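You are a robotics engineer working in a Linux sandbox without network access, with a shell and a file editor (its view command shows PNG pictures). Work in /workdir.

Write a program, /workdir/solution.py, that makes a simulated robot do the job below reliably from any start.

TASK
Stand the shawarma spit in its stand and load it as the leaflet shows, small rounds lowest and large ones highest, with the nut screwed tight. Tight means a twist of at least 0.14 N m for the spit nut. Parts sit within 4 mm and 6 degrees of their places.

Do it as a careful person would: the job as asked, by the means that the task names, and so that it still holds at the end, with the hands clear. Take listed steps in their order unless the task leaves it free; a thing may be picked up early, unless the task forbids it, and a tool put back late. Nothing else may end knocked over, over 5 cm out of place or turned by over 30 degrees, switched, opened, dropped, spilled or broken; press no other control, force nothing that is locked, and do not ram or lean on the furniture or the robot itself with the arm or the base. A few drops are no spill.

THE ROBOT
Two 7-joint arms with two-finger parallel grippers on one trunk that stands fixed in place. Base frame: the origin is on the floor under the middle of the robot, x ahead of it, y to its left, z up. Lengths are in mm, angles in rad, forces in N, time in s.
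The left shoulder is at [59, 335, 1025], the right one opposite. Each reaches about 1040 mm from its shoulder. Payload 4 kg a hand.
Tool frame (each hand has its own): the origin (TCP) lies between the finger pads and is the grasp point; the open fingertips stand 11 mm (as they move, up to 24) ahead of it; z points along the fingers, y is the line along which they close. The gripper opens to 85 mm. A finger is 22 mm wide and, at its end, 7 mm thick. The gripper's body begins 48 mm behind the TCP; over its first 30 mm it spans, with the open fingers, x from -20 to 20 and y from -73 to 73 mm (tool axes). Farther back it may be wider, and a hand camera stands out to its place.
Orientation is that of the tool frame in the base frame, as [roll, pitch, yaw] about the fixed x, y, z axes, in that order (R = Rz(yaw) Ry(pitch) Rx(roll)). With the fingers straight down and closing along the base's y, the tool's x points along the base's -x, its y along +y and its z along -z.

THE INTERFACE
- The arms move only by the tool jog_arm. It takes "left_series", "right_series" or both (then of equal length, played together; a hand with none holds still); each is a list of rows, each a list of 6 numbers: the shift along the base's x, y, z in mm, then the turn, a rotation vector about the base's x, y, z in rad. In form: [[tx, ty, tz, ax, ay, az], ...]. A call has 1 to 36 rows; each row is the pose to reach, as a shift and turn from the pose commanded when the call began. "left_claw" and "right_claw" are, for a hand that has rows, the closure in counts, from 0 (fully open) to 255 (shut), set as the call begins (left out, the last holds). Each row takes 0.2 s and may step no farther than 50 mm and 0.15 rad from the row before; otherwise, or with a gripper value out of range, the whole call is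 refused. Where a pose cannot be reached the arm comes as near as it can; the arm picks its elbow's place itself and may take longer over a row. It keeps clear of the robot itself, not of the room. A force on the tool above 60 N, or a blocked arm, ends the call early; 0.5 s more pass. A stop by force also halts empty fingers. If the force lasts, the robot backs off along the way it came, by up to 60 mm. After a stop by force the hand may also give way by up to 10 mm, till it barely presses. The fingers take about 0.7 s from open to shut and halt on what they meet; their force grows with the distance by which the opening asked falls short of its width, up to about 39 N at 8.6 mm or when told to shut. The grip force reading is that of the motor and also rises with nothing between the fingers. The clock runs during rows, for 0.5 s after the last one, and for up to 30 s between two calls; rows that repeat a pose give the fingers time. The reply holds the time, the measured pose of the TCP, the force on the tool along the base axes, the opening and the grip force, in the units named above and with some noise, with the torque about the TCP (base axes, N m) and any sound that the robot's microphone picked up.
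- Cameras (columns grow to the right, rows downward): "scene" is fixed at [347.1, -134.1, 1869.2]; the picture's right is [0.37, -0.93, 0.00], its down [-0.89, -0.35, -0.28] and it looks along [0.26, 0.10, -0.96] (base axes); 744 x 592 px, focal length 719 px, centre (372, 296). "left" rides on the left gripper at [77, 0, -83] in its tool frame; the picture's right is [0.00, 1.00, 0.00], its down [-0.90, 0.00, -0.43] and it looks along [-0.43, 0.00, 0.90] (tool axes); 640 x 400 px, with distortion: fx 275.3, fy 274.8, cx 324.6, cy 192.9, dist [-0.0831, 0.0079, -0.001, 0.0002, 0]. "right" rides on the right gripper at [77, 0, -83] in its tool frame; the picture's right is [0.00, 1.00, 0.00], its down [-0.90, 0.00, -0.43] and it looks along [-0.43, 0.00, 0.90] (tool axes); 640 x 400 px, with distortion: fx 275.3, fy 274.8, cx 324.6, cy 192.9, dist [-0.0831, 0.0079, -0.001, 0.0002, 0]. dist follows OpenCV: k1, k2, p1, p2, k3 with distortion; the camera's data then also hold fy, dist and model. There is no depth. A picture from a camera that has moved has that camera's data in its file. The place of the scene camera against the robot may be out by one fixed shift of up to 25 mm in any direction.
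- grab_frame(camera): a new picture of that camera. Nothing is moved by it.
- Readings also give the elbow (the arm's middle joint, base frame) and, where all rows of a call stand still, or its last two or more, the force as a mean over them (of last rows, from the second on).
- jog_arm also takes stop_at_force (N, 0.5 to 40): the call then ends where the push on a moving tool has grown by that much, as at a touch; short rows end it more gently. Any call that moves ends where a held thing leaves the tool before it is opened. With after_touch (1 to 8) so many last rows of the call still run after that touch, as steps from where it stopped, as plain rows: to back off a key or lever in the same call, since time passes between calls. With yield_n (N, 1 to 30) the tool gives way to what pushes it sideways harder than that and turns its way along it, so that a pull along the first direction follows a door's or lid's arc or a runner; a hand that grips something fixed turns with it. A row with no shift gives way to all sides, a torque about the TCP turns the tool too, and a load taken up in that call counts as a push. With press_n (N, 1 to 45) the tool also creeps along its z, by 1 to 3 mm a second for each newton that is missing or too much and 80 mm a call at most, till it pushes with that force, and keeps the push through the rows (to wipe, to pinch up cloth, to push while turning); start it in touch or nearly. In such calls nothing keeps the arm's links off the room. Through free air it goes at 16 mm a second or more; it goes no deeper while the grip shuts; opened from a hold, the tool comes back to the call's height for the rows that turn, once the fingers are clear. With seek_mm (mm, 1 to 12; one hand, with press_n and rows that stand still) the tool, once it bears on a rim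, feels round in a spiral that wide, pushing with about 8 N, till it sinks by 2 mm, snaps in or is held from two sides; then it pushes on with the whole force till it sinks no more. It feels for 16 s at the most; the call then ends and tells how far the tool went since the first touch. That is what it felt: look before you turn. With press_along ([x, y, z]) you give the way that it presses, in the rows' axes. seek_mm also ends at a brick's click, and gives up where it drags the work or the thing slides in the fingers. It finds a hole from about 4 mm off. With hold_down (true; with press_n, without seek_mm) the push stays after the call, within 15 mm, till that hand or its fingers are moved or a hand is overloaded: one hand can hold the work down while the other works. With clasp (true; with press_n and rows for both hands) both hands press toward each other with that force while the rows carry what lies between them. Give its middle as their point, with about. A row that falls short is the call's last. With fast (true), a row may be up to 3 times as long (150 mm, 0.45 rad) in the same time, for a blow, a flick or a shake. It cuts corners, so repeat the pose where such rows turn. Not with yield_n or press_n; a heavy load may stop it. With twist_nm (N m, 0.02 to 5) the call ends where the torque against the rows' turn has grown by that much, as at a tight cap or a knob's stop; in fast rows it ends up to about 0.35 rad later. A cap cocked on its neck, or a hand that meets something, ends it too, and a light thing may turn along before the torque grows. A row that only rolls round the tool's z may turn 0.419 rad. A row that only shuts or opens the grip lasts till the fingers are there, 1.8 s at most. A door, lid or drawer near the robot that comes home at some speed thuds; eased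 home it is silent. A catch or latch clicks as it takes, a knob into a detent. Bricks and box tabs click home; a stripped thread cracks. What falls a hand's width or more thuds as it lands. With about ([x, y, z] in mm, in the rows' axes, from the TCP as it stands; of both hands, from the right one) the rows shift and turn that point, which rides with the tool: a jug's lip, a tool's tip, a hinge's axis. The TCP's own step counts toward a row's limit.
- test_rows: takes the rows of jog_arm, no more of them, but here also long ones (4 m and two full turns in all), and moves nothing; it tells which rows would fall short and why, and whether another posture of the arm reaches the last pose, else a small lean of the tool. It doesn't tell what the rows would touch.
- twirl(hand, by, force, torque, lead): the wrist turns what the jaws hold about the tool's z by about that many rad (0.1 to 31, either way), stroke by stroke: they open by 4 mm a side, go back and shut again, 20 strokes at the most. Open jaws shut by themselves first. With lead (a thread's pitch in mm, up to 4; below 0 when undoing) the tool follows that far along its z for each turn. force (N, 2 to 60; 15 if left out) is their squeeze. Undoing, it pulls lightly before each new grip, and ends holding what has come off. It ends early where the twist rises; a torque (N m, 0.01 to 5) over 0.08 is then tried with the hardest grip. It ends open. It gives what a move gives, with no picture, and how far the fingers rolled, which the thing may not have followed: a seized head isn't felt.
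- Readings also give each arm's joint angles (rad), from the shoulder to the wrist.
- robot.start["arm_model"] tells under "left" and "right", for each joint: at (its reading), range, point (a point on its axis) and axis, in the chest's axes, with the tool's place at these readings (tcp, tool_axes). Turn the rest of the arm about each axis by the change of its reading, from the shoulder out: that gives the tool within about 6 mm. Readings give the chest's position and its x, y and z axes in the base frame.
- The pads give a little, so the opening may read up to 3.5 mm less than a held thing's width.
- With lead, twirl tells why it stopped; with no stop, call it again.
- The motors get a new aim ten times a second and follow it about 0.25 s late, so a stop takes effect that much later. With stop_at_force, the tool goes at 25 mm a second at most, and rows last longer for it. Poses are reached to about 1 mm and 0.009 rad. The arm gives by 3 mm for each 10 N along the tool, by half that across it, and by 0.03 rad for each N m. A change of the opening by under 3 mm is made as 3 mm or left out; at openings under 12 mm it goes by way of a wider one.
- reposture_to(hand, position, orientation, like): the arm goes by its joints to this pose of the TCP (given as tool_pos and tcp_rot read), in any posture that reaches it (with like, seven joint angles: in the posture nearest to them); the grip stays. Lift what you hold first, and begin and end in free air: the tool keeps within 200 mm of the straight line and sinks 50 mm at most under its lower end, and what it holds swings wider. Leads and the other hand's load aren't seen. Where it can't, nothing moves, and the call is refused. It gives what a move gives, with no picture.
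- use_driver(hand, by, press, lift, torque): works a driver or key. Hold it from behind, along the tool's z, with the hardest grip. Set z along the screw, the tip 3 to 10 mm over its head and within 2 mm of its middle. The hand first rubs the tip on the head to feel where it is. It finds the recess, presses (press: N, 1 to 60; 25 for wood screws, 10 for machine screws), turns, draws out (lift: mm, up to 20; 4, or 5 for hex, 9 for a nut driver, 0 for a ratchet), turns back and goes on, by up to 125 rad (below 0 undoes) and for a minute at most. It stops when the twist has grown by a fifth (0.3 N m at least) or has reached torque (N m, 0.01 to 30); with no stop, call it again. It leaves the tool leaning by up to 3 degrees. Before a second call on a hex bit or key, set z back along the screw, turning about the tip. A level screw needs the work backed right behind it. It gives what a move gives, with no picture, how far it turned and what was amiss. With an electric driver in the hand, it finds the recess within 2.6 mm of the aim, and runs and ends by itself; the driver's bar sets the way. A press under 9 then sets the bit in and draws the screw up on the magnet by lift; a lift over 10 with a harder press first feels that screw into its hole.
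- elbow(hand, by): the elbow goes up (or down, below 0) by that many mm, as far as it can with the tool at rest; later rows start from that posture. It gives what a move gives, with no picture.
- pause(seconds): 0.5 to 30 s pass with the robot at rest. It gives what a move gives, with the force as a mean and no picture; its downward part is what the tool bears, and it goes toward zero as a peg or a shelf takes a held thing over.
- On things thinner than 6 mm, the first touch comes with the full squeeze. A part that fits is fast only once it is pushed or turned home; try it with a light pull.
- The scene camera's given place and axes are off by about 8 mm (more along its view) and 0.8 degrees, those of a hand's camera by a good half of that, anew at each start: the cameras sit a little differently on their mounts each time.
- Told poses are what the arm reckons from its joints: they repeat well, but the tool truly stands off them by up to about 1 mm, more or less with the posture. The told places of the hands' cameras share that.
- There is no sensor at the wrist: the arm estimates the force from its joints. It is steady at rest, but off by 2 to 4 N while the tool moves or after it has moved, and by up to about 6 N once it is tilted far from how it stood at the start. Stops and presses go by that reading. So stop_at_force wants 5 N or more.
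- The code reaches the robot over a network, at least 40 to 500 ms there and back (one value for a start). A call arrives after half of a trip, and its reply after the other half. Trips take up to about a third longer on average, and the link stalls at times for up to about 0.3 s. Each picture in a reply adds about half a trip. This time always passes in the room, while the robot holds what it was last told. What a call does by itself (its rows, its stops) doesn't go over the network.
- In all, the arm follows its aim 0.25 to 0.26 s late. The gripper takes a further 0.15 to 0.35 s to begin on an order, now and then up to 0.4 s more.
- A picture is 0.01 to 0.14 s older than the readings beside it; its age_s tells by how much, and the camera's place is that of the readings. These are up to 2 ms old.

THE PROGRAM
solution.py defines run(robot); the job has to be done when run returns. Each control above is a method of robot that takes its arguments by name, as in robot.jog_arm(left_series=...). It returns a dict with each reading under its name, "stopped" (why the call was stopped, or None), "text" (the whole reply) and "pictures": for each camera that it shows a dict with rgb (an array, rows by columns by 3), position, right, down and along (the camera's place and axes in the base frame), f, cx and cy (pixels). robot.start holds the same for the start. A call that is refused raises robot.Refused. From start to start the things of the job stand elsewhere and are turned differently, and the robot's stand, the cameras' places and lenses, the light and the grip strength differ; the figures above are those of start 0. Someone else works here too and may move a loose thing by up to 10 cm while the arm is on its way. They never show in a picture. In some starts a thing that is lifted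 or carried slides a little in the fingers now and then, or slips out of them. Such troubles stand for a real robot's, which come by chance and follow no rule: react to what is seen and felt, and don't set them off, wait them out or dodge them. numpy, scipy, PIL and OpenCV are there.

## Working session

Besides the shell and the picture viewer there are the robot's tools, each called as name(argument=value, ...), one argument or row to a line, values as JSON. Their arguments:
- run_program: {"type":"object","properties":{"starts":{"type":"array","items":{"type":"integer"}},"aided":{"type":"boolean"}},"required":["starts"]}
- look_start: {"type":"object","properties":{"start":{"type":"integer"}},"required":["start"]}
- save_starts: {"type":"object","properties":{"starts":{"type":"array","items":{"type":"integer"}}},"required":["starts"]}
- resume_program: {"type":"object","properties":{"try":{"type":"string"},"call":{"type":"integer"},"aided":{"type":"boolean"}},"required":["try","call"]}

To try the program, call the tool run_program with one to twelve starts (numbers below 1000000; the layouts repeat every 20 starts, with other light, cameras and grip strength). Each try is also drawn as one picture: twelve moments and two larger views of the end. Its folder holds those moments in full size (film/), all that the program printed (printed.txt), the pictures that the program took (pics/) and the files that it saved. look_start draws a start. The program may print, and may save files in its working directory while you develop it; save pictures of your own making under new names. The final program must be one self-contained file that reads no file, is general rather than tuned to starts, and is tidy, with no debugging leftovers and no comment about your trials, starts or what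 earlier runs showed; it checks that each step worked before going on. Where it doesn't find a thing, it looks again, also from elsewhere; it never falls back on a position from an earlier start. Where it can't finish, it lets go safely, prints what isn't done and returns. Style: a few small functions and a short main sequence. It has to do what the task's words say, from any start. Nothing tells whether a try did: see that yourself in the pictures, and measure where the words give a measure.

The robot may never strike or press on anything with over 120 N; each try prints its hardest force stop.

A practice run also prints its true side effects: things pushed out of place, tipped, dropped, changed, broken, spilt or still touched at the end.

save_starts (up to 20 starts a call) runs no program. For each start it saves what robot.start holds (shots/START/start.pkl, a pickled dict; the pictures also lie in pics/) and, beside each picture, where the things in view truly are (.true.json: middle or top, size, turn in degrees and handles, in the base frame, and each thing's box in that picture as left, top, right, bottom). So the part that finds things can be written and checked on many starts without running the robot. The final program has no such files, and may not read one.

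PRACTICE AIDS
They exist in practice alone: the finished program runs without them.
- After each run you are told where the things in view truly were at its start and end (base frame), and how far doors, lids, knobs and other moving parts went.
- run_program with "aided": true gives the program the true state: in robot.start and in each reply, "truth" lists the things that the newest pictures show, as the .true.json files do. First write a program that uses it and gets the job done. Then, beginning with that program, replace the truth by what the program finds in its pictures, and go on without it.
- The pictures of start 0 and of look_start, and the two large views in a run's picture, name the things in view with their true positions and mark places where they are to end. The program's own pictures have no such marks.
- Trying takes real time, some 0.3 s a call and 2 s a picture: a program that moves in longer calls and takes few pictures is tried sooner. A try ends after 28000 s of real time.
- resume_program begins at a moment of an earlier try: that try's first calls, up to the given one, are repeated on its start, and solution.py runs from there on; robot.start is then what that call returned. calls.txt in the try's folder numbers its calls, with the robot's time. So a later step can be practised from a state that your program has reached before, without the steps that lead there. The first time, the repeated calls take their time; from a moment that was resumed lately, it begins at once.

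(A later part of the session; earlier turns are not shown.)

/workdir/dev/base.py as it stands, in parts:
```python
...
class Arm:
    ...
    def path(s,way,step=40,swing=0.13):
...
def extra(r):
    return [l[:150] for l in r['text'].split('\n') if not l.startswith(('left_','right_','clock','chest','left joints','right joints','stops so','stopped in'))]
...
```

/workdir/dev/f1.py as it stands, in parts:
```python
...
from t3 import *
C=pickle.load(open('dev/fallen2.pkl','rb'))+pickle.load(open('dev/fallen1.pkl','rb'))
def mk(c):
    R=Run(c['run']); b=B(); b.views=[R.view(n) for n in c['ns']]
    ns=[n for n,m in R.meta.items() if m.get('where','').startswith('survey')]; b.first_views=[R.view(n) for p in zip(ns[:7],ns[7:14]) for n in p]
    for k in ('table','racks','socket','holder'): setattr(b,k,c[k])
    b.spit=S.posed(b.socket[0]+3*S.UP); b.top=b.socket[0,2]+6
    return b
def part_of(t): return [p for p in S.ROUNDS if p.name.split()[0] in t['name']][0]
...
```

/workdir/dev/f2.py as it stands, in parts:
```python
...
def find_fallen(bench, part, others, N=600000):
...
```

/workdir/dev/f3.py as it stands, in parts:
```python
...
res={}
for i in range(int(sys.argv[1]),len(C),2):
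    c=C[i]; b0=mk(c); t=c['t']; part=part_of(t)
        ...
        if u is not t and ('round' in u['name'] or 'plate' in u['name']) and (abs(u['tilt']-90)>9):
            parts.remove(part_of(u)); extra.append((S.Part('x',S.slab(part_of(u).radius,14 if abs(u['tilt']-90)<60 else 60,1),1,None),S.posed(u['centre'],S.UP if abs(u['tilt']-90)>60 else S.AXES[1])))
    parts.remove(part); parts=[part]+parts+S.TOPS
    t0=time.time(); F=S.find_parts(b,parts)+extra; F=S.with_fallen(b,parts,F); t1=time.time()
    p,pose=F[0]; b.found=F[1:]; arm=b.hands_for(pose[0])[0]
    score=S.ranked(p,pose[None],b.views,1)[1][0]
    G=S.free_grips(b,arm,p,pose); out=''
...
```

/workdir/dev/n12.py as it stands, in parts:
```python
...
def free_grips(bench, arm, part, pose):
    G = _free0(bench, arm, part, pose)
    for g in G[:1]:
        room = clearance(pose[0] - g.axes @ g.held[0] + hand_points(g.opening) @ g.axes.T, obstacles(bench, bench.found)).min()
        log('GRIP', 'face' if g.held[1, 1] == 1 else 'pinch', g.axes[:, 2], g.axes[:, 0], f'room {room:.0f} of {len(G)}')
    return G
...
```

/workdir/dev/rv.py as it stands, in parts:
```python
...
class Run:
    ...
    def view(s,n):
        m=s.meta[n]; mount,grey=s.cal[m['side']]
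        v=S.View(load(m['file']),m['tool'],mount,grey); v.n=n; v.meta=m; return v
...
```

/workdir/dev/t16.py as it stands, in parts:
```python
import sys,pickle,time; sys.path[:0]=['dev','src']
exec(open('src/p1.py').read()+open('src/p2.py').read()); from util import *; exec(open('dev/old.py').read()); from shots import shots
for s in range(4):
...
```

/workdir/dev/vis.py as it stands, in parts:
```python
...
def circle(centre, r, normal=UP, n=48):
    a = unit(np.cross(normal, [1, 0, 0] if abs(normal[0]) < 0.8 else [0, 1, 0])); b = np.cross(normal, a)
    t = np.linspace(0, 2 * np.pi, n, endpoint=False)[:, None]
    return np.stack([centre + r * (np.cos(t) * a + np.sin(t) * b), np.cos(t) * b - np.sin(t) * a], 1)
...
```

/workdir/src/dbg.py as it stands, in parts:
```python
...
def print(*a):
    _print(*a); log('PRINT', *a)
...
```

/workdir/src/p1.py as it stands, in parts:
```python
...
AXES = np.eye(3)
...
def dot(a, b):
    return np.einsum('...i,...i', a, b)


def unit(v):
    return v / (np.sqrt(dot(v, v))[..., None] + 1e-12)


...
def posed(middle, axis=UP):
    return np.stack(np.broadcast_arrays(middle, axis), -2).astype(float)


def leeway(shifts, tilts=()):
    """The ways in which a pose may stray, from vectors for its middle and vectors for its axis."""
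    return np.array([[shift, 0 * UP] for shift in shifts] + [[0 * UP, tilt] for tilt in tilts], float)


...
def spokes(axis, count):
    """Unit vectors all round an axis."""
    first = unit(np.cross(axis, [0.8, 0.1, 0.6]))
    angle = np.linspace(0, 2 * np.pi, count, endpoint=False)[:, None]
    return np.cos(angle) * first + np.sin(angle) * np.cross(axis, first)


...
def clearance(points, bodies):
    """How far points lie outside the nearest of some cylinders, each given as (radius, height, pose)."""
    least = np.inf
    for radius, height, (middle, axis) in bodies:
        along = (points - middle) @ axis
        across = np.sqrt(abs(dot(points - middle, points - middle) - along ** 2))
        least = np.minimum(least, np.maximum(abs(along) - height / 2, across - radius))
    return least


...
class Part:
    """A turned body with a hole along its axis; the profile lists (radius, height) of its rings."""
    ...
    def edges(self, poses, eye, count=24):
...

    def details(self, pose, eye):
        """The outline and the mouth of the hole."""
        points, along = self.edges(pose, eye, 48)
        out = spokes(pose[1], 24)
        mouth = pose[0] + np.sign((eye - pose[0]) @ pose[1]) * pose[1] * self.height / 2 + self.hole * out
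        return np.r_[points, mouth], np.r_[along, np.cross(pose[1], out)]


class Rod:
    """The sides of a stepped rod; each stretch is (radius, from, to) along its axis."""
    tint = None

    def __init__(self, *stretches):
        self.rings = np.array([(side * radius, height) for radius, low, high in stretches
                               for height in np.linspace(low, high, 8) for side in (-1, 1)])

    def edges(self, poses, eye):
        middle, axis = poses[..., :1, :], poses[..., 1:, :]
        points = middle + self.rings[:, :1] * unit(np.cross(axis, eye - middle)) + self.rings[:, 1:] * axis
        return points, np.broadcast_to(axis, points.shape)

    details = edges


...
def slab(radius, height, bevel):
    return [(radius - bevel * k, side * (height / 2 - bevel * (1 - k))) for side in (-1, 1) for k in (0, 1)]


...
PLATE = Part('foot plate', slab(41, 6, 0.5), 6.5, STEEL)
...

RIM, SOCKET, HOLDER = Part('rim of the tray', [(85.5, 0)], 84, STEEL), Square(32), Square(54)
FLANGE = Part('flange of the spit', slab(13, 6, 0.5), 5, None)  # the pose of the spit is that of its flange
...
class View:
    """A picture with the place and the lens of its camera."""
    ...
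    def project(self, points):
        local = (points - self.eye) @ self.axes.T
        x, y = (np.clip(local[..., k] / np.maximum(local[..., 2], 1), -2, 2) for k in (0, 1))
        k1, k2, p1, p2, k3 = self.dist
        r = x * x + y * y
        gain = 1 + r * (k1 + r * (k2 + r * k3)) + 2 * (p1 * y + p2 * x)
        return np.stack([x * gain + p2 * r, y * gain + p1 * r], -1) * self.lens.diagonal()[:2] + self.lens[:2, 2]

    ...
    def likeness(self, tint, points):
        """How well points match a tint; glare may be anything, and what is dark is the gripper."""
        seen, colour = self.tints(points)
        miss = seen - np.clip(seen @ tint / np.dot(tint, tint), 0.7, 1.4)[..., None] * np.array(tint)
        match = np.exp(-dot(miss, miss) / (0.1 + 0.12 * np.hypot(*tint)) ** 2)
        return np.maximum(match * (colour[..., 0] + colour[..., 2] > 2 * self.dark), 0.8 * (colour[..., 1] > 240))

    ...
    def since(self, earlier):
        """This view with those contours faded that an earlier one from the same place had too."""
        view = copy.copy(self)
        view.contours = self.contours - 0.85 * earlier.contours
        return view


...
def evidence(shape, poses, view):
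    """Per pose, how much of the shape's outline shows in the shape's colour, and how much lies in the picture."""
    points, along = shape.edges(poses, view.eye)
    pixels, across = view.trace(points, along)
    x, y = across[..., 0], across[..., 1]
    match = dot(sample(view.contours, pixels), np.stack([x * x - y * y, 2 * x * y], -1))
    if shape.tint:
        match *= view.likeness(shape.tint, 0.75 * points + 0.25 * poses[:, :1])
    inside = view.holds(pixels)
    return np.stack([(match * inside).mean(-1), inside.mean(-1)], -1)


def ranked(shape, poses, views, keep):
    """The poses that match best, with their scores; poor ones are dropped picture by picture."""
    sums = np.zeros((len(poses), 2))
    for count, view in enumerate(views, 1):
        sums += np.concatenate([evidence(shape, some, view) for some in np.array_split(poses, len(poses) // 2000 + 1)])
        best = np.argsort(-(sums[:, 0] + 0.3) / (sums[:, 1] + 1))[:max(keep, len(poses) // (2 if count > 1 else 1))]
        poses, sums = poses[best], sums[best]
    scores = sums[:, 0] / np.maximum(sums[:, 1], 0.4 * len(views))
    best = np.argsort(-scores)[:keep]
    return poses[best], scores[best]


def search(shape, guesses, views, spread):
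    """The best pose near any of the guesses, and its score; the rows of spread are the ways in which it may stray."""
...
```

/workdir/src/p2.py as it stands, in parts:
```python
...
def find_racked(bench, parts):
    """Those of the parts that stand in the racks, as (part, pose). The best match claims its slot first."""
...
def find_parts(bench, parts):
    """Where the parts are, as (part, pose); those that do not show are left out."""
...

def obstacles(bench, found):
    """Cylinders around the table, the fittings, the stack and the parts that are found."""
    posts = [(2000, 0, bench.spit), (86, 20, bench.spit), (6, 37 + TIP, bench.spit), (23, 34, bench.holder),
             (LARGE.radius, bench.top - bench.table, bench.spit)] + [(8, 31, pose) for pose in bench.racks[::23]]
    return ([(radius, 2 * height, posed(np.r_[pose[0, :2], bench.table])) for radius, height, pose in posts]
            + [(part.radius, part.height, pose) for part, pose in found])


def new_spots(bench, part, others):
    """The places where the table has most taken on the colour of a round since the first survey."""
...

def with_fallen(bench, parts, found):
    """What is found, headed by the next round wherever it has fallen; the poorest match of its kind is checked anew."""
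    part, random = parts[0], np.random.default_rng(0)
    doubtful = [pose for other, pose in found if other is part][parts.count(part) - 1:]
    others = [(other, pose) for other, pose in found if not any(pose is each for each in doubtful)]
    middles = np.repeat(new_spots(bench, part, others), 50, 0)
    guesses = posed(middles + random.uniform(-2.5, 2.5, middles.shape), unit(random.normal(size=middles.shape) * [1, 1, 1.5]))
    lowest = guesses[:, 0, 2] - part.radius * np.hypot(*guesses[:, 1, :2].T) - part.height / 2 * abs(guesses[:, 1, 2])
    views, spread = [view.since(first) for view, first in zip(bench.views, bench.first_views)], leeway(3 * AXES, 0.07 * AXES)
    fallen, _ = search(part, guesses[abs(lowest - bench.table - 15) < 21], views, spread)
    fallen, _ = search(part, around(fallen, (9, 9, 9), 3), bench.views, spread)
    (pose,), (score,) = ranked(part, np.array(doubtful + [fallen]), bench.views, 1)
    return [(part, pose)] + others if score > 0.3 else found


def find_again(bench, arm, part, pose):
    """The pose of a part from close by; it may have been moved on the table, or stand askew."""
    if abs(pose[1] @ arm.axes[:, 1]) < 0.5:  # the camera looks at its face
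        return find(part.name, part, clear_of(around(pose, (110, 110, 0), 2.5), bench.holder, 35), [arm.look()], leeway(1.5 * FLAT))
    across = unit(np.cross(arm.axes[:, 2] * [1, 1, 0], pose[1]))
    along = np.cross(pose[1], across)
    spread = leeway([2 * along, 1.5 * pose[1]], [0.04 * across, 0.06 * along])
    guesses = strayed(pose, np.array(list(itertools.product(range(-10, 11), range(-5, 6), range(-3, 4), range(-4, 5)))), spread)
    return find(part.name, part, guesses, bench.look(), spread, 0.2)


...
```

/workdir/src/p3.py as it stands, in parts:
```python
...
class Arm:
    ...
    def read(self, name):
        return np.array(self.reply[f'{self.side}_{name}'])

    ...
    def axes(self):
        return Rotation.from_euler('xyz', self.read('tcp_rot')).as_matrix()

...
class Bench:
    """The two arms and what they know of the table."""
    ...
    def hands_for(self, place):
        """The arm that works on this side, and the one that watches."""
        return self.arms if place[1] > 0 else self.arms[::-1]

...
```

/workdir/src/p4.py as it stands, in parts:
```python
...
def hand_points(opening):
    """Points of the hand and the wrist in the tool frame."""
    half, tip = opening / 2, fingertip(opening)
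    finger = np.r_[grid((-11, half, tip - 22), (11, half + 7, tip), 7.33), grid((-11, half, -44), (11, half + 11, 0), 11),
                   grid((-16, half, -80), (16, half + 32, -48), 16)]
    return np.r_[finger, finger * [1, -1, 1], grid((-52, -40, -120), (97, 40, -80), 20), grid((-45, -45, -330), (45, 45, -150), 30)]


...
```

View /workdir/v/a.png

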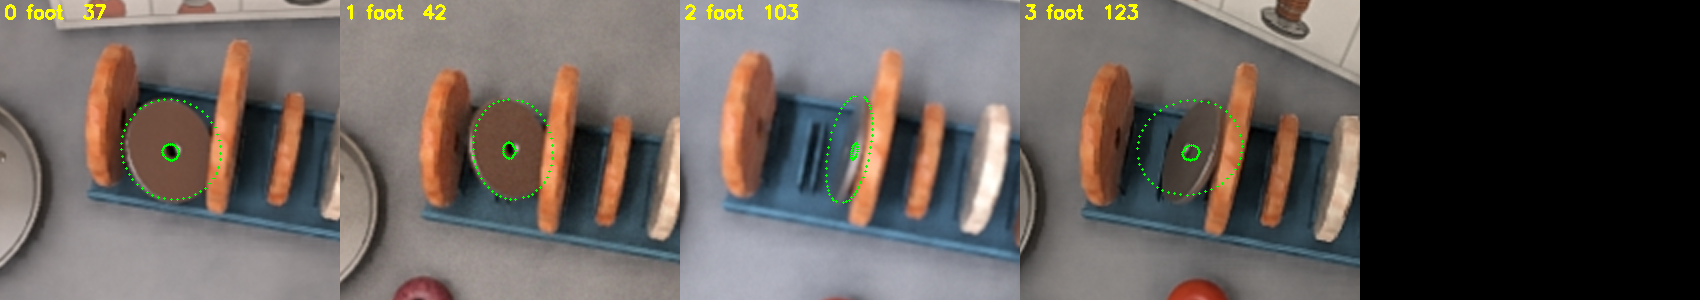

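```bash
cd /workdir && sed -i "s#^C=pickle.load(open('dev/fallen2.pkl','rb'))+pickle.load(open('dev/fallen1.pkl','rb'))#C=sum([pickle.load(open(f'dev/fallen{k}.pkl','rb')) for k in (2,1,3)],[])#" dev/f1.py && cat > dev/f5.py <<'E'
import sys,re,time,copy; sys.path.insert(0,'dev')
from f1 import *
class Rob:
    start={}
s0=S.search
M=S.Part('foot plate', S.slab(41, 6, 0.5), 6.5, None)
def s1(shape,g,views,spread):
    p,s=s0(shape,g,views,spread)
    if shape.name=='foot plate': print('  search',len(g),p[0],p[1]*10,round(s,2), 'fit', round(S.ranked(shape,p[None],views,1)[1][0],2))
    return p,s
S.search=s1
l0=S.View.likeness
S.View.likeness=lambda self,tint,pts: 1 if tint is None else l0(self,tint,pts)
for i in map(int,sys.argv[1:]):
    c=C[i]; b0=mk(c); t=c['t']; part=part_of(t)
    b=S.Bench(Rob())
    for k in ('table','racks','socket','holder','views','first_views'): setattr(b,k,getattr(b0,k))
    parts=list(S.ROUNDS); extra=[]
    for u in c['all']:
        if u is not t and ('round' in u['name'] or 'plate' in u['name']) and (abs(u['tilt']-90)>9):
            parts.remove(part_of(u)); extra.append((S.Part('x',S.slab(part_of(u).radius+20,100,1),1,None),S.posed(u['centre'],S.UP)))
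    parts.remove(part); parts=[part]+parts+S.TOPS
    F=S.find_parts(b,parts)+extra; print(i,t, [f[1][0] for f in F if f[0] is S.PLATE]); F=[f for f in F if f[0] is not S.PLATE]
    F2=S.with_fallen(b,[M],F)
    if F2[0][0] is M:
        pose=F2[0][1]; b.found=F; arm=b.hands_for(pose[0])[0]
        for g in S.free_grips(b,arm,S.PLATE,pose)[:3]:
            place=pose[0]-g.axes@g.held[0]; room=S.clearance(place+S.hand_points(g.opening)@g.axes.T,S.obstacles(b,b.found)).min()
            print(f"      [{'face' if g.held[1,1]==1 else 'pinch'} z {(g.axes[:,2]*10).round().astype(int)} x {(g.axes[:,0]*10).round().astype(int)} room {room:.0f}]")
E
(python3 dev/f5.py 12 20 35 > v/o0.txt & python3 dev/f5.py 36 37 38 > v/o1.txt; wait); cat v/o0.txt v/o1.txt
```

```text
12 {'name': 'foot plate', 'centre': [731.0, -215.0, 802.0], 'size': [82.0, 82.0, 6.0], 'yaw': 74.0, 'tilt': 123, 'foot_top_z': [760.0, 843.0]} []
  search 348131 [ 729.4 -215.   802.9] [-0.2  8.4  5.4] 0.43 fit 0.43
  search 343 [ 729.7 -215.5  802.6] [-0.1  8.3  5.6] 0.57 fit 0.56
      [face z [10  1 -2] x [ 2 -5  8] room 1]
      [pinch z [ 4 -2 -9] x [ 3  9 -1] room 7]
      [pinch z [  1  -2 -10] x [ 1 10 -2] room 17]
20 {'name': 'foot plate', 'centre': [751.0, -190.0, 777.0], 'size': [82.0, 82.0, 6.0], 'yaw': 82.0, 'tilt': 135, 'foot_top_z': [743.0, 812.0]} []
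  search 366820 [ 749.9 -188.3  778.3] [ 0.1 -7.1 -7. ] 0.4 fit 0.4
  search 343 [ 750.1 -188.3  778.1] [ 0.2 -7.1 -7.1] 0.59 fit 0.59
      [face z [ 8  4 -4] x [ 6 -6  6] room -5]
      [face z [ 6  6 -6] x [ 8 -4  4] room -6]
      [face z [ 7  5 -5] x [ 7 -5  5] room -6]
35 {'name': 'foot plate', 'centre': [747.0, -195.0, 779.0], 'size': [82.0, 82.0, 6.0], 'yaw': -88.0, 'tilt': 37, 'foot_top_z': [751.0, 807.0]} []
  search 366174 [ 746.7 -194.1  781. ] [-0.1 -6.6  7.5] 0.38 fit 0.37
  search 343 [ 744.5 -196.6  788.1] [-1.7 -6.9  7. ] 0.48 fit 0.48
      [face z [ 9 -5 -2] x [5 6 7] room -0]
      [face z [ 8 -6 -4] x [6 5 6] room -4]
      [face z [ 6 -6 -5] x [8 4 5] room -6]
36 {'name': 'foot plate', 'centre': [769.0, -197.0, 778.0], 'size': [82.0, 82.0, 6.0], 'yaw': -136.0, 'tilt': 42, 'foot_top_z': [737.0, 819.0]} []
  search 350093 [ 725.4 -207.2  793.8] [-8.5  5.2 -1.1] 0.23 fit 0.2
  search 343 [ 719.9 -213.9  804.6] [-8.8  4.8  0.7] 0.27 fit 0.27
37 {'name': 'foot plate', 'centre': [758.0, -227.0, 787.0], 'size': [82.0, 82.0, 6.0], 'yaw': 172.0, 'tilt': 103, 'foot_top_z': [734.0, 840.0]} []
  search 352768 [ 760.4 -226.9  782.7] [-1.6  7.5  6.4] 0.29 fit 0.29
  search 343 [ 757.  -212.4  793.3] [-1.6  8.4  5.2] 0.4 fit 0.39
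      [pinch z [ 4 -2 -9] x [ 2 10 -2] room 16]
      [pinch z [ 3 -2 -9] x [ 1 10 -2] room 16]
      [pinch z [ 5 -2 -8] x [ 3 10 -1] room 13]
38 {'name': 'foot plate', 'centre': [758.0, -215.0, 802.0], 'size': [82.0, 82.0, 6.0], 'yaw': 112.0, 'tilt': 123, 'foot_top_z': [759.0, 845.0]} []
  search 347544 [ 757.  -215.1  802.9] [ 0.1 -8.3 -5.6] 0.42 fit 0.4
  search 343 [ 757.  -215.2  802.9] [ 0.1 -8.3 -5.5] 0.55 fit 0.55
      [pinch z [ 2 -2 -9] x [ 2 10 -2] room 11]
      [pinch z [ 4 -2 -9] x [ 4  9 -1] room 6]
      [pinch z [ 5 -3 -8] x [ 5  9 -1] room 2]
```

```bash
cd /workdir && cat > dev/f7.py <<'E'
import sys,re,time,copy; sys.path.insert(0,'dev')
from f1 import *
class Rob:
    start={}
M=S.Part('foot plate', S.slab(41, 6, 0.5), 6.5, None)
l0=S.View.likeness
S.View.likeness=lambda self,tint,pts: 1 if tint is None else l0(self,tint,pts)
ims=[]
for i in map(int,sys.argv[1:]):
    c=C[i]; b0=mk(c); t=c['t']
    b=S.Bench(Rob())
    for k in ('table','racks','socket','holder','views','first_views'): setattr(b,k,getattr(b0,k))
    F=[f for f in S.find_racked(b,S.ROUNDS) if f[0] is not S.PLATE]
    sp=S.new_spots(b,M,F); d=np.linalg.norm(sp-t['centre'],axis=1); print(i,t['centre'],t['tilt'],'nearest spot',d.min().round(),d.argmin(),(d<6).sum())
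    rng=np.random.default_rng(0); g=S.posed(np.array(t['centre'])+rng.uniform(-1.5,1.5,(6000,3)),S.unit(rng.normal(size=(6000,3))))
    g=g[abs(np.degrees(np.arccos(abs(g[:,1,2])))-min(t['tilt'],180-t['tilt']))<4]
    vs=[v.since(f) for v,f in zip(b.views,b.first_views)]
    P,s=S.ranked(M,g,b.views,50); p=P[0]; print('  ',p[0],p[1]*10,s[0].round(2),S.ranked(M,P[:1],vs,1)[1][0].round(2))
    ctr=np.array(t['centre'],float)
    for v in [b.views[k] for k in (1,3,5,9,13)]:
        im=cv2.resize(v.rgb,None,fx=2.5,fy=2.5,interpolation=cv2.INTER_CUBIC)
        for q in v.project(M.edges(p,v.eye)[0]): cv2.circle(im,tuple((2.5*q+.75).astype(int)),1,(0,255,0),-1)
        x,y=np.clip((2.5*v.project(ctr)).astype(int),0,[1599,999]); ims.append(cv2.copyMakeBorder(im,200,200,200,200,0)[y+80:y+320,x+50:x+350].copy())
cv2.imwrite('v/a.png',np.vstack([np.hstack(ims[i:i+5]) for i in range(0,len(ims),5)])[...,::-1])
E
python3 dev/f7.py 35 36 37
```

```text
35 [747.0, -195.0, 779.0] 37 nearest spot 2.0 3022 8
   [ 746.9 -194.3  779.9] [-0.7 -6.2  7.8] 0.43 0.35
36 [769.0, -197.0, 778.0] 42 nearest spot 2.0 2127 6
   [ 770.  -198.4  779.1] [ 2.6  6.  -7.6] 0.37 0.24
37 [758.0, -227.0, 787.0] 103 nearest spot 3.0 998 7
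   [ 759.2 -227.5  786.7] [-0.1 -9.8 -2. ] 0.48 0.28
```

View /workdir/v/a.png

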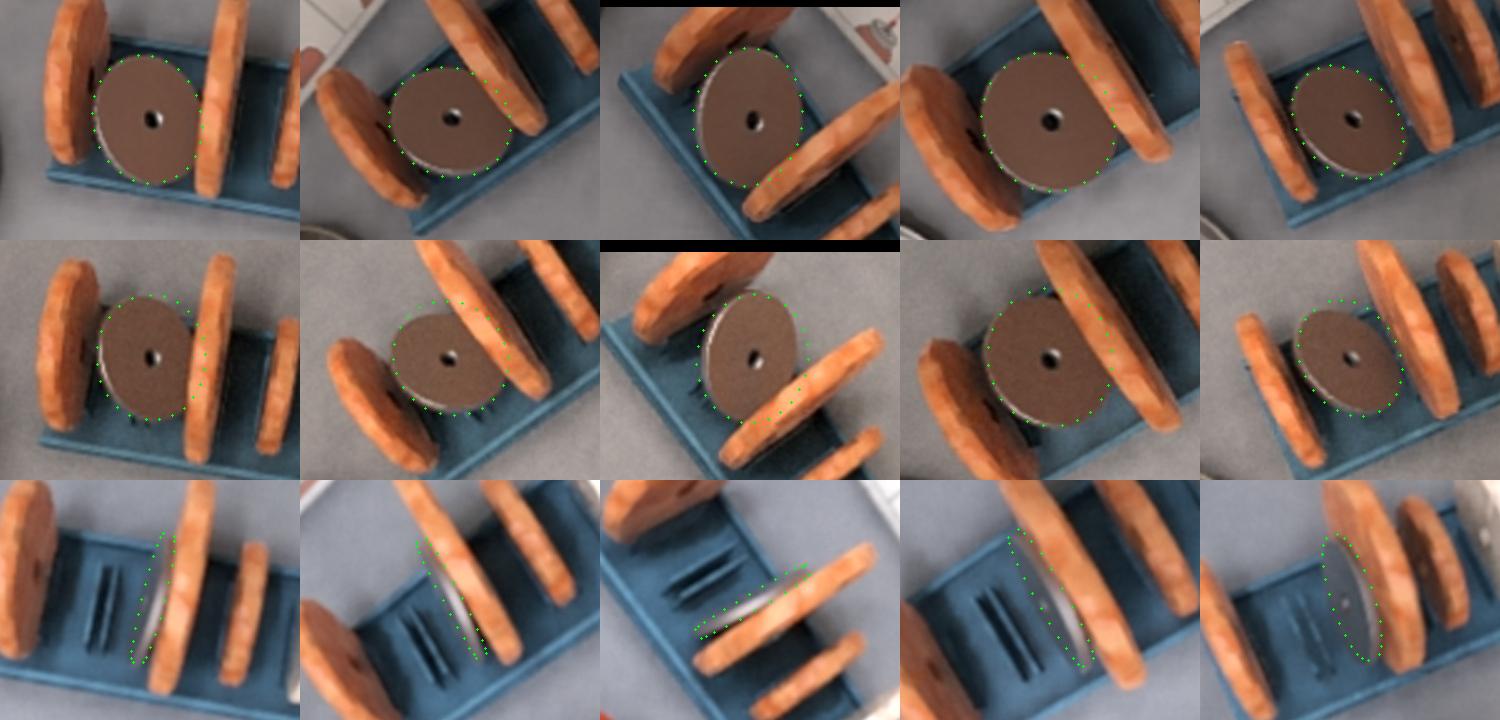

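```bash
cd /workdir && python3 - <<'E'
p=open('src/p1.py').read()
p=p.replace("[:max(keep, len(poses) // (2 if count > 1 else 1))]","[:max(3000, len(poses) // (2 if count > 1 else 1))]")
p=p.replace('''        """How well points match a tint; glare may be anything, and what is dark is the gripper."""
''','''        """How well points match a tint; glare may be anything, and what is dark is the gripper."""
        if tint is None:
            return 1
''')
p=p.replace('''    if shape.tint:
        match *= view.likeness(shape.tint, 0.75 * points + 0.25 * poses[:, :1])
''','''    match *= view.likeness(shape.tint, 0.75 * points + 0.25 * poses[:, :1])
''')
p=p.replace('''RIM, SOCKET, HOLDER =''','''MIRRORS = {PLATE: Part(PLATE.name, PLATE.profile, PLATE.hole, None)}  # askew, steel takes on the colour of its neighbours
RIM, SOCKET, HOLDER =''')
open('src/p1.py','w').write(p)
p=open('src/p2.py').read()
old=p[p.index("def with_fallen("):p.index("def find_again(")]
new='''def find_fallen(bench, shape, others):
    """The pose of a round that has come to rest anywhere among the other things."""
    middles, random = np.repeat(new_spots(bench, shape, others), 80, 0), np.random.default_rng(0)
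    guesses = posed(middles + random.uniform(-2.5, 2.5, middles.shape), unit(random.normal(size=middles.shape) * [1, 1, 1.5]))
    rims = guesses[:, :1] + shape.radius * spokes(guesses[:, 1:], 10)
    resting = abs(rims[..., 2].min(1) - bench.table - 21) < 21
    guesses = guesses[resting][clearance(rims[resting], cylinders(others)).min(1) > -4]
    views, spread = [view.since(first) for view, first in zip(bench.views, bench.first_views)], leeway(3 * AXES, 0.07 * AXES)
    pose, _ = search(shape, guesses, views, spread)
    return search(shape, pose[None], bench.views, spread / 2)


def with_fallen(bench, parts, found):
    """What is found, headed by the next round wherever it has fallen; the poorest match of its kind is in doubt."""
    part, shape = parts[0], MIRRORS.get(parts[0], parts[0])
    doubtful = [pose for other, pose in found if other is part][parts.count(part) - 1:]
    others = [(other, pose) for other, pose in found if not any(pose is each for each in doubtful)]
    pose, score = find_fallen(bench, shape, others)
    to_beat = [0.3] + [ranked(shape, each[None], bench.views, 1)[1][0] + 0.05 for each in doubtful]
    return [(part, pose)] + others if score > max(to_beat) else found


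'''
p=p.replace(old,new)
p=p.replace('''def obstacles(bench, found):''','''def cylinders(found):
    return [(part.radius, part.height, pose) for part, pose in found]


def obstacles(bench, found):''')
p=p.replace('''    return ([(radius, 2 * height, posed(np.r_[pose[0, :2], bench.table])) for radius, height, pose in posts]
            + [(part.radius, part.height, pose) for part, pose in found])''','''    return [(radius, 2 * height, posed(np.r_[pose[0, :2], bench.table])) for radius, height, pose in posts] + cylinders(found)''')
open('src/p2.py','w').write(p)
p=open('src/p1.py').read()
p=p.replace("    least = np.inf\n","    least = np.full(points.shape[:-1], np.inf)\n")
open('src/p1.py','w').write(p)
s=open('dev/f3.py').read()
s=s.replace("extra.append((S.Part('x',S.slab(part_of(u).radius,14 if abs(u['tilt']-90)<60 else 60,1),1,None),S.posed(u['centre'],S.UP if abs(u['tilt']-90)>60 else S.AXES[1])))","extra.append((S.Part('x',S.slab(25,70,1),1,None),S.posed(u['centre'])))")
s=s.replace("b.found=F[1:];","b.found=[f for f in F[1:] if f[0].name!='x'];").replace("score=S.ranked(p,","score=S.ranked(S.MIRRORS.get(p,p),")
open('dev/f3.py','w').write(s)
E
export OMP_NUM_THREADS=1 OPENBLAS_NUM_THREADS=1; (python3 dev/f3.py 0 > v/o0.txt &  python3 dev/f3.py 1 > v/o1.txt; wait); sort -n v/o0.txt v/o1.txt | cut -c1-140
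```

```text
0 fat r [753.0, -327.0, 793.0] 40 | fat r [-0.5 -0.5  3.8] tilt 40 sc 0.54 27+0s n25  [face z [ 9 -3 -2] x [3 7 6] room 6] [face z [10 -2 -1
1 large [555.0, 227.0, 756.0] 9 | large [-0.3  1.2  0.7] tilt 7 sc 0.69 24+0s n24  [pinch z [ 6 -3 -7] x [ 6 -4  7] room 18] [pinch z [ 7  0
2 small [773.0, 305.0, 801.0] 58 | small [-1.5 -0.1  1.6] tilt 58 sc 0.53 21+0s n25  [face z [10 -1 -1] x [1 5 8] room 1] [face z [10  1  2]
3 mediu [783.0, -69.0, 760.0] 15 | mediu [-0.4  0.7  0.5] tilt 13 sc 0.72 21+0s n12  [pinch z [ 5  5 -7] x [8 2 6] room -2] [pinch z [ 3 -4 
4 fat r [573.0, 153.0, 764.0] 157 | fat r [-0.8  1.2 -0.4] tilt 20 sc 0.60 28+0s n25  [pinch z [ 8 -3 -5] x [ 4 -2  9] room 17] [pinch z [ 9
5 fat r [751.0, -340.0, 791.0] 63 | fat r [-178.8  494.4  -26.7] tilt 20 sc 0.60 26+0s n24  [pinch z [ 9 -2 -4] x [ 4 -1  9] room 17] [pinch
6 mediu [748.0, -444.0, 750.0] 4 | mediu [0.3 2.1 3.2] tilt 4 sc 0.66 22+0s n17  [pinch z [ 7  2 -7] x [7 0 7] room 5] [pinch z [ 7  3 -7] x
7 large [802.0, 23.0, 761.0] 166 | large [-1.5  1.   0.1] tilt 12 sc 0.77 21+0s n9  [pinch z [ 5 -2 -8] x [8 0 6] room 9] [pinch z [ 6 -1 -8
8 fat r [755.0, -327.0, 793.0] 40 | fat r [-2.6 -0.4  2.7] tilt 40 sc 0.51 29+0s n25  [face z [ 9 -3 -2] x [3 7 6] room 5] [face z [10 -2 -1
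9 large [627.0, 281.0, 747.0] 180 | large [-0.7  1.1  1.2] tilt 3 sc 0.74 23+0s n23  [pinch z [ 4 -6 -7] x [ 5 -5  7] room 5] [pinch z [ 6 -
10 large [802.0, 52.0, 759.0] 168 | large [-0.4 -0.2  0.2] tilt 10 sc 0.78 22+0s n10  [pinch z [ 6 -2 -8] x [8 0 6] room 5] [pinch z [ 5 -3 
11 fat r [653.0, 296.0, 747.0] 0 | fat r [-1.1  0.4  1.8] tilt 4 sc 0.72 28+0s n22  [pinch z [ 7 -3 -7] x [ 7 -1  7] room 2] [pinch z [ 7 -1
12 foot  [731.0, -215.0, 802.0] 123 | foot  [-1.3 -0.5  0.6] tilt 56 sc 0.56 21+0s n22  [pinch z [ 4 -2 -9] x [ 3  9 -1] room 7] [face z [10
13 small [752.0, 267.0, 802.0] 121 | small [-0.8 -0.6  0.6] tilt 58 sc 0.60 24+0s n25  [face z [10  0  0] x [ 0 -5  8] room 1] [face z [10  
14 mediu [883.0, -200.0, 747.0] 180 | mediu [-0.7  0.4  0.3] tilt 2 sc 0.70 26+0s n12  [pinch z [ 7  0 -7] x [7 0 7] room -3] [pinch z [ 7 -
15 fat r [756.0, -310.0, 806.0] 58 | fat r [-1.5  0.3  2.4] tilt 58 sc 0.56 27+0s n23  [face z [10  0  1] x [-1  5  8] room -0] [face z [10 
16 large [736.0, 132.0, 774.0] 28 | large [0.1 1.2 0.7] tilt 27 sc 0.61 23+0s n22  [pinch z [ 3 -3 -9] x [ 2 -9  4] room 4] [pinch z [ 7  7 
17 small [759.0, 309.0, 811.0] 66 | small [-2.6 -0.9  0.4] tilt 66 sc 0.60 25+0s n25  [face z [10  1 -1] x [1 4 9] room 4] [face z [10  0 -2
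18 fat r [677.0, 209.0, 759.0] 8 | fat r [-1.3  0.1  2.1] tilt 10 sc 0.55 24+0s n19  [pinch z [ 8 -3 -6] x [ 6 -1  8] room 13] [pinch z [ 7 
19 fat r [676.0, -320.0, 757.0] 13 | fat r [ 0.  -1.3  2.3] tilt 13 sc 0.54 24+0s n21  [pinch z [ 8  1 -5] x [5 1 8] room 12] [pinch z [ 8  
20 foot  [751.0, -190.0, 777.0] 135 | foot  [-1.3  2.   1.3] tilt 46 sc 0.59 22+0s n20  [face z [ 8  4 -4] x [ 6 -6  6] room -4] [face z [ 7
21 small [761.0, 296.0, 787.0] 117 | small [0.9 1.4 2.8] tilt 62 sc 0.39 22+0s n23  [face z [ 9  1 -3] x [ 3 -4  8] room 7] [face z [ 9  2 -
22 small [760.0, -287.0, 792.0] 156 | small [-2.1  0.4  0.1] tilt 20 sc 0.54 22+0s n21  [face z [ 9  3 -2] x [ 4 -9  3] room 5] [pinch z [ 1
23 fat r [779.0, 163.0, 795.0] 100 | fat r [-0.5  1.5  2.9] tilt 80 sc 0.44 24+0s n14  [face z [ 7  1 -7] x [ 7 -2  7] room -7] [face z [ 8 
24 small [818.0, -60.0, 747.0] 0 | small [-1.5  0.7 -0.3] tilt 3 sc 0.72 26+0s n12  [pinch z [ 7 -2 -7] x [ 6 -3  7] room 2] [pinch z [ 7 -3
25 mediu [746.0, 245.0, 797.0] 46 | mediu [-1.8  0.7  0.3] tilt 43 sc 0.56 22+0s n23  [face z [10 -1 -1] x [2 7 7] room 7] [face z [ 9 -2 -2
26 mediu [829.0, -46.0, 761.0] 0 | mediu [-1.9  0.2 -0.2] tilt 2 sc 0.74 24+0s n15  [pinch z [ 7  3 -7] x [7 2 7] room 18] [pinch z [ 7  0 -
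27 large [749.0, 73.0, 766.0] 167 | large [-0.7  0.4 -1.9] tilt 11 sc 0.74 27+0s n14  [pinch z [ 5  3 -8] x [6 6 6] room 7] [pinch z [ 5  2 
28 mediu [856.0, -532.0, 747.0] 180 | mediu [-1.2  0.9  1.1] tilt 2 sc 0.71 27+0s n11  [pinch z [ 7  0 -7] x [7 0 7] room 7] [pinch z [ 7  2
29 large [748.0, 90.0, 772.0] 174 | large [-0.4  2.2 -0.4] tilt 5 sc 0.73 26+0s n18  [pinch z [ 7  2 -7] x [6 2 7] room 6] [pinch z [ 7  4 -
30 small [766.0, 305.0, 801.0] 59 | small [-1.6 -0.3  1.1] tilt 58 sc 0.56 26+0s n26  [face z [10  1  2] x [-3  5  8] room 1] [face z [10 -1
31 fat r [782.0, -331.0, 792.0] 129 | fat r [-2.6 -0.1  0.7] tilt 50 sc 0.57 30+1s n22  [face z [10  2 -2] x [ 2 -6  7] room 5] [face z [ 9 
32 fat r [785.0, -330.0, 792.0] 127 | fat r [-2.1  0.2  0.5] tilt 52 sc 0.56 29+1s n22  [face z [ 9  2 -3] x [ 4 -6  7] room -6] [face z [ 7
33 fat r [801.0, -336.0, 789.0] 141 | fat r [-2.1 -0.5 -0. ] tilt 38 sc 0.58 29+1s n22  [pinch z [ 6 -1 -8] x [7 7 3] room 7] [pinch z [ 5 -
34 large [840.0, 97.0, 788.0] 145 | large [  7.1 -47.6 -41.2] tilt 2 sc 0.80 26+0s n13  [pinch z [ 7 -3 -7] x [ 7 -2  7] room 3] [pinch z [ 
35 foot  [747.0, -195.0, 779.0] 37 | foot  [-1.2  0.1  4.7] tilt 42 sc 0.45 22+0s n21  [face z [ 9 -4 -3] x [5 6 6] room 1] [face z [ 8 -5 -
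36 foot  [769.0, -197.0, 778.0] 42 | foot  [-4.6 -3.2 14.7] tilt 40 sc 0.39 23+0s n25  [face z [ 9 -2 -2] x [3 7 6] room 7] [face z [10 -1 -
37 foot  [758.0, -227.0, 787.0] 103 | foot  [ 0.5 10.3  4.8] tilt 64 sc 0.41 21+0s n18  [face z [ 5  4 -8] x [ 9 -2  5] room -7] [face z [ 7
38 foot  [758.0, -215.0, 802.0] 123 | foot  [-1.  -0.2  0.9] tilt 56 sc 0.55 22+0s n19  [pinch z [ 2 -2 -9] x [ 2 10 -2] room 11] [pinch z [
```

```bash
cd /workdir && python3 - <<'E'
p=open('src/p1.py').read()
old=p[p.index("    def details(self, pose, eye):"):p.index("class Rod:")]
new='''    def details(self, poses, eye, count=48):
        """The outline and the mouth of the hole."""
        middle, axis = poses[..., :1, :], poses[..., 1:, :]
        points, along = Part.edges(self, poses, eye, count)
        out = spokes(axis, count // 2)
        mouth = middle + np.sign(dot(eye - middle, axis))[..., None] * axis * self.height / 2 + self.hole * out
        return np.concatenate([points, mouth], -2), np.concatenate([along, np.cross(axis, out)], -2)


class Mirror(Part):
    """A part of bare steel that lies askew and takes on the colour of its neighbours; its hole tells it."""

    def edges(self, poses, eye):
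        return self.details(poses, eye, 24)


'''
p=p.replace(old,new)
p=p.replace("MIRRORS = {PLATE: Part(PLATE.name, PLATE.profile, PLATE.hole, None)}  # askew, steel takes on the colour of its neighbours\n","MIRRORS = {PLATE: Mirror(PLATE.name, PLATE.profile, PLATE.hole, None)}\n")
open('src/p1.py','w').write(p)
s=open('dev/f3.py').read()
s=s.replace("for i in range(int(sys.argv[1]),len(C),2):","for i in (range(int(sys.argv[1]),len(C),2) if len(sys.argv)==2 else map(int,sys.argv[1:])):")
open('dev/f3.py','w').write(s)
E
export OMP_NUM_THREADS=1 OPENBLAS_NUM_THREADS=1; (python3 dev/f3.py 12 20 35 > v/o0.txt &  python3 dev/f3.py 36 37 38 > v/o1.txt; wait); sort -n v/o0.txt v/o1.txt | cut -c1-200
```

```text
12 foot  [731.0, -215.0, 802.0] 123 | foot  [-86.4 464.8  -9. ] tilt 88 sc 0.38 22+0s n20  [face z [ 6  0 -8] x [8 0 6] room 39] [face z [ 8  0 -5] x [5 0 8] room 39]
20 foot  [751.0, -190.0, 777.0] 135 | large [  8.  -49.2  31.9] tilt 90 sc 0.58 23+0s n14  [face z [ 7  0 -7] x [7 0 7] room 16] [face z [ 5  0 -9] x [9 0 5] room 16]
35 foot  [747.0, -195.0, 779.0] 37 | fat r [  12.6 -137.1   14.9] tilt 90 sc 0.53 25+0s n18  [face z [ 7  0 -7] x [7 0 7] room 16] [face z [ 8  0 -5] x [5 0 8] room 16]
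36 foot  [769.0, -197.0, 778.0] 42 | fat r [  -8.8 -134.3   15.4] tilt 90 sc 0.53 25+0s n18  [face z [ 8  0 -5] x [5 0 8] room 16] [face z [ 7  0 -7] x [7 0 7] room 16]
37 foot  [758.0, -227.0, 787.0] 103 | fat r [   0.3 -104.5    6.1] tilt 90 sc 0.50 25+0s n18  [face z [ 7  0 -7] x [7 0 7] room 16] [face z [ 6  0 -8] x [8 0 6] room 16]
38 foot  [758.0, -215.0, 802.0] 123 | foot  [-1.  -0.3  1. ] tilt 56 sc 0.50 23+0s n19  [pinch z [ 2 -2 -9] x [ 2 10 -2] room 11] [pinch z [ 4 -2 -9] x [ 4  9 -1] room 6]
```

```bash
cd /workdir && cat > dev/f8.py <<'E'
import sys,re,time,copy; sys.path.insert(0,'dev')
from f1 import *
class Rob:
    start={}
M=S.Part('foot plate', S.slab(41, 6, 0.5), 6.5, None); H=S.MIRRORS[S.PLATE]
for i in map(int,sys.argv[1:]):
    c=C[i]; b0=mk(c); t=c['t']
    b=S.Bench(Rob())
    for k in ('table','racks','socket','holder','views','first_views'): setattr(b,k,getattr(b0,k))
    F=[f for f in S.find_racked(b,S.ROUNDS) if f[0] is not S.PLATE and f[1][0,1]<0]
    rng=np.random.default_rng(0); g=S.posed(np.array(t['centre'])+rng.uniform(-16,16,(150000,3)),S.unit(rng.normal(size=(150000,3))))
    rims=g[:,:1]+41*S.spokes(g[:,1:],10); g=g[S.clearance(rims,S.cylinders(F)).min(1)>-4]
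    print(i,t['centre'],t['tilt'],len(g))
    for nm,sh in (('outline',M),('hole',H)):
      for vn,vs in (('all',b.views),('near',b.views[1::2]),('since near',[v.since(f) for v,f in zip(b.views,b.first_views)][1::2])):
        p,s=S.search(sh,g,vs,S.leeway(1.5*S.AXES,0.04*S.AXES)); print('   ',nm,vn,p[0]-t['centre'],f"tilt {np.degrees(np.arccos(abs(p[1,2]))):.0f}",p[1]*10,round(s,2))
E
(python3 dev/f8.py 12 20 35 > v/o0.txt & python3 dev/f8.py 36 37 38 > v/o1.txt; wait); cat v/o0.txt v/o1.txt
```

```text
12 [731.0, -215.0, 802.0] 123 59158
    outline all [-1.3 -0.4  0.6] tilt 56 [-0.1  8.3  5.6] 0.57
    outline near [-1.  -0.3 -0.6] tilt 56 [-0.1  8.3  5.6] 0.61
    outline since near [-1.2 -0.3 -0. ] tilt 56 [-0.1  8.3  5.6] 0.43
    hole all [-1.3 -0.4  0.6] tilt 56 [-0.1  8.3  5.6] 0.52
    hole near [ 16.6 -20.8  -6. ] tilt 86 [-0.5 10.   0.7] 0.54
    hole since near [-0.7  0.2 -2.1] tilt 56 [-0.1  8.3  5.6] 0.33
20 [751.0, -190.0, 777.0] 135 96918
    outline all [-1.2  1.9  1.3] tilt 46 [ 0.2 -7.2 -7. ] 0.59
    outline near [-1.5  1.9  1.9] tilt 46 [ 0.2 -7.2 -6.9] 0.67
    outline since near [0.2 3.8 1.2] tilt 50 [0.4 7.6 6.5] 0.51
    hole all [-1.2  2.   1.3] tilt 46 [-0.2  7.2  7. ] 0.47
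    hole near [-1.4  1.8  1.7] tilt 46 [-0.1  7.2  7. ] 0.57
    hole since near [-1.4  1.9  1.9] tilt 46 [-0.2  7.2  6.9] 0.4
35 [747.0, -195.0, 779.0] 37 95505
    outline all [-2.4 -1.2  8.8] tilt 45 [-1.7 -6.9  7.1] 0.49
    outline near [-0.3  0.1  2. ] tilt 38 [-0.3 -6.2  7.8] 0.66
    outline since near [-0.3  0.1  2. ] tilt 38 [-0.3 -6.2  7.8] 0.53
    hole all [-3.3 -1.1 11.3] tilt 46 [-1.7 -7.   6.9] 0.42
    hole near [-0.3  0.1  2. ] tilt 39 [-0.3 -6.2  7.8] 0.59
    hole since near [-0.3  0.1  2.1] tilt 39 [-0.3 -6.2  7.8] 0.48
36 [769.0, -197.0, 778.0] 42 95570
    outline all [-1.5  1.2  5.6] tilt 51 [ 0.4  7.7 -6.3] 0.41
    outline near [0.  1.7 1.9] tilt 45 [ 0.1  7.  -7.1] 0.56
    outline since near [0.4 1.3 1.3] tilt 43 [-0.1 -6.8  7.3] 0.46
    hole all [0.2 3.2 2.7] tilt 52 [ 1.2  7.8 -6.1] 0.36
    hole near [0.2 1.9 1.5] tilt 45 [-0.1 -7.1  7.1] 0.51
    hole since near [0.2 1.9 1.4] tilt 45 [-0.1 -7.1  7.1] 0.4
37 [758.0, -227.0, 787.0] 103 74727
    outline all [ -1.  -15.8  -8.4] tilt 86 [ 1.3  9.9 -0.6] 0.51
    outline near [-4.8 -6.6 -4.6] tilt 86 [-0.5 10.   0.8] 0.61
    outline since near [ 13.3 -16.5  -4.6] tilt 80 [-1.5 -9.7  1.7] 0.34
    hole all [ 1.8 -6.8 -4.4] tilt 84 [ 0.2 -9.9 -1. ] 0.5
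    hole near [-3.9 -6.7 -2.8] tilt 85 [-0.5 10.   0.8] 0.61
    hole since near [ -0.1 -16.9  -8.4] tilt 84 [-1.2 -9.9  1.1] 0.23
38 [758.0, -215.0, 802.0] 123 84829
    outline all [-1.  -0.3  1. ] tilt 56 [ 0.1 -8.3 -5.5] 0.56
    outline near [-1.8 -0.6  2.7] tilt 56 [-0.1  8.3  5.5] 0.63
    outline since near [-1.9 -0.5  2.7] tilt 56 [-0.1  8.3  5.5] 0.38
    hole all [-1.  -0.2  1. ] tilt 56 [-0.1  8.3  5.6] 0.51
    hole near [ -6.2 -19.7 -12.3] tilt 85 [-0.3 10.   0.8] 0.59
    hole since near [-1.9  0.3  1.1] tilt 58 [-0.2  8.5  5.3] 0.31
```

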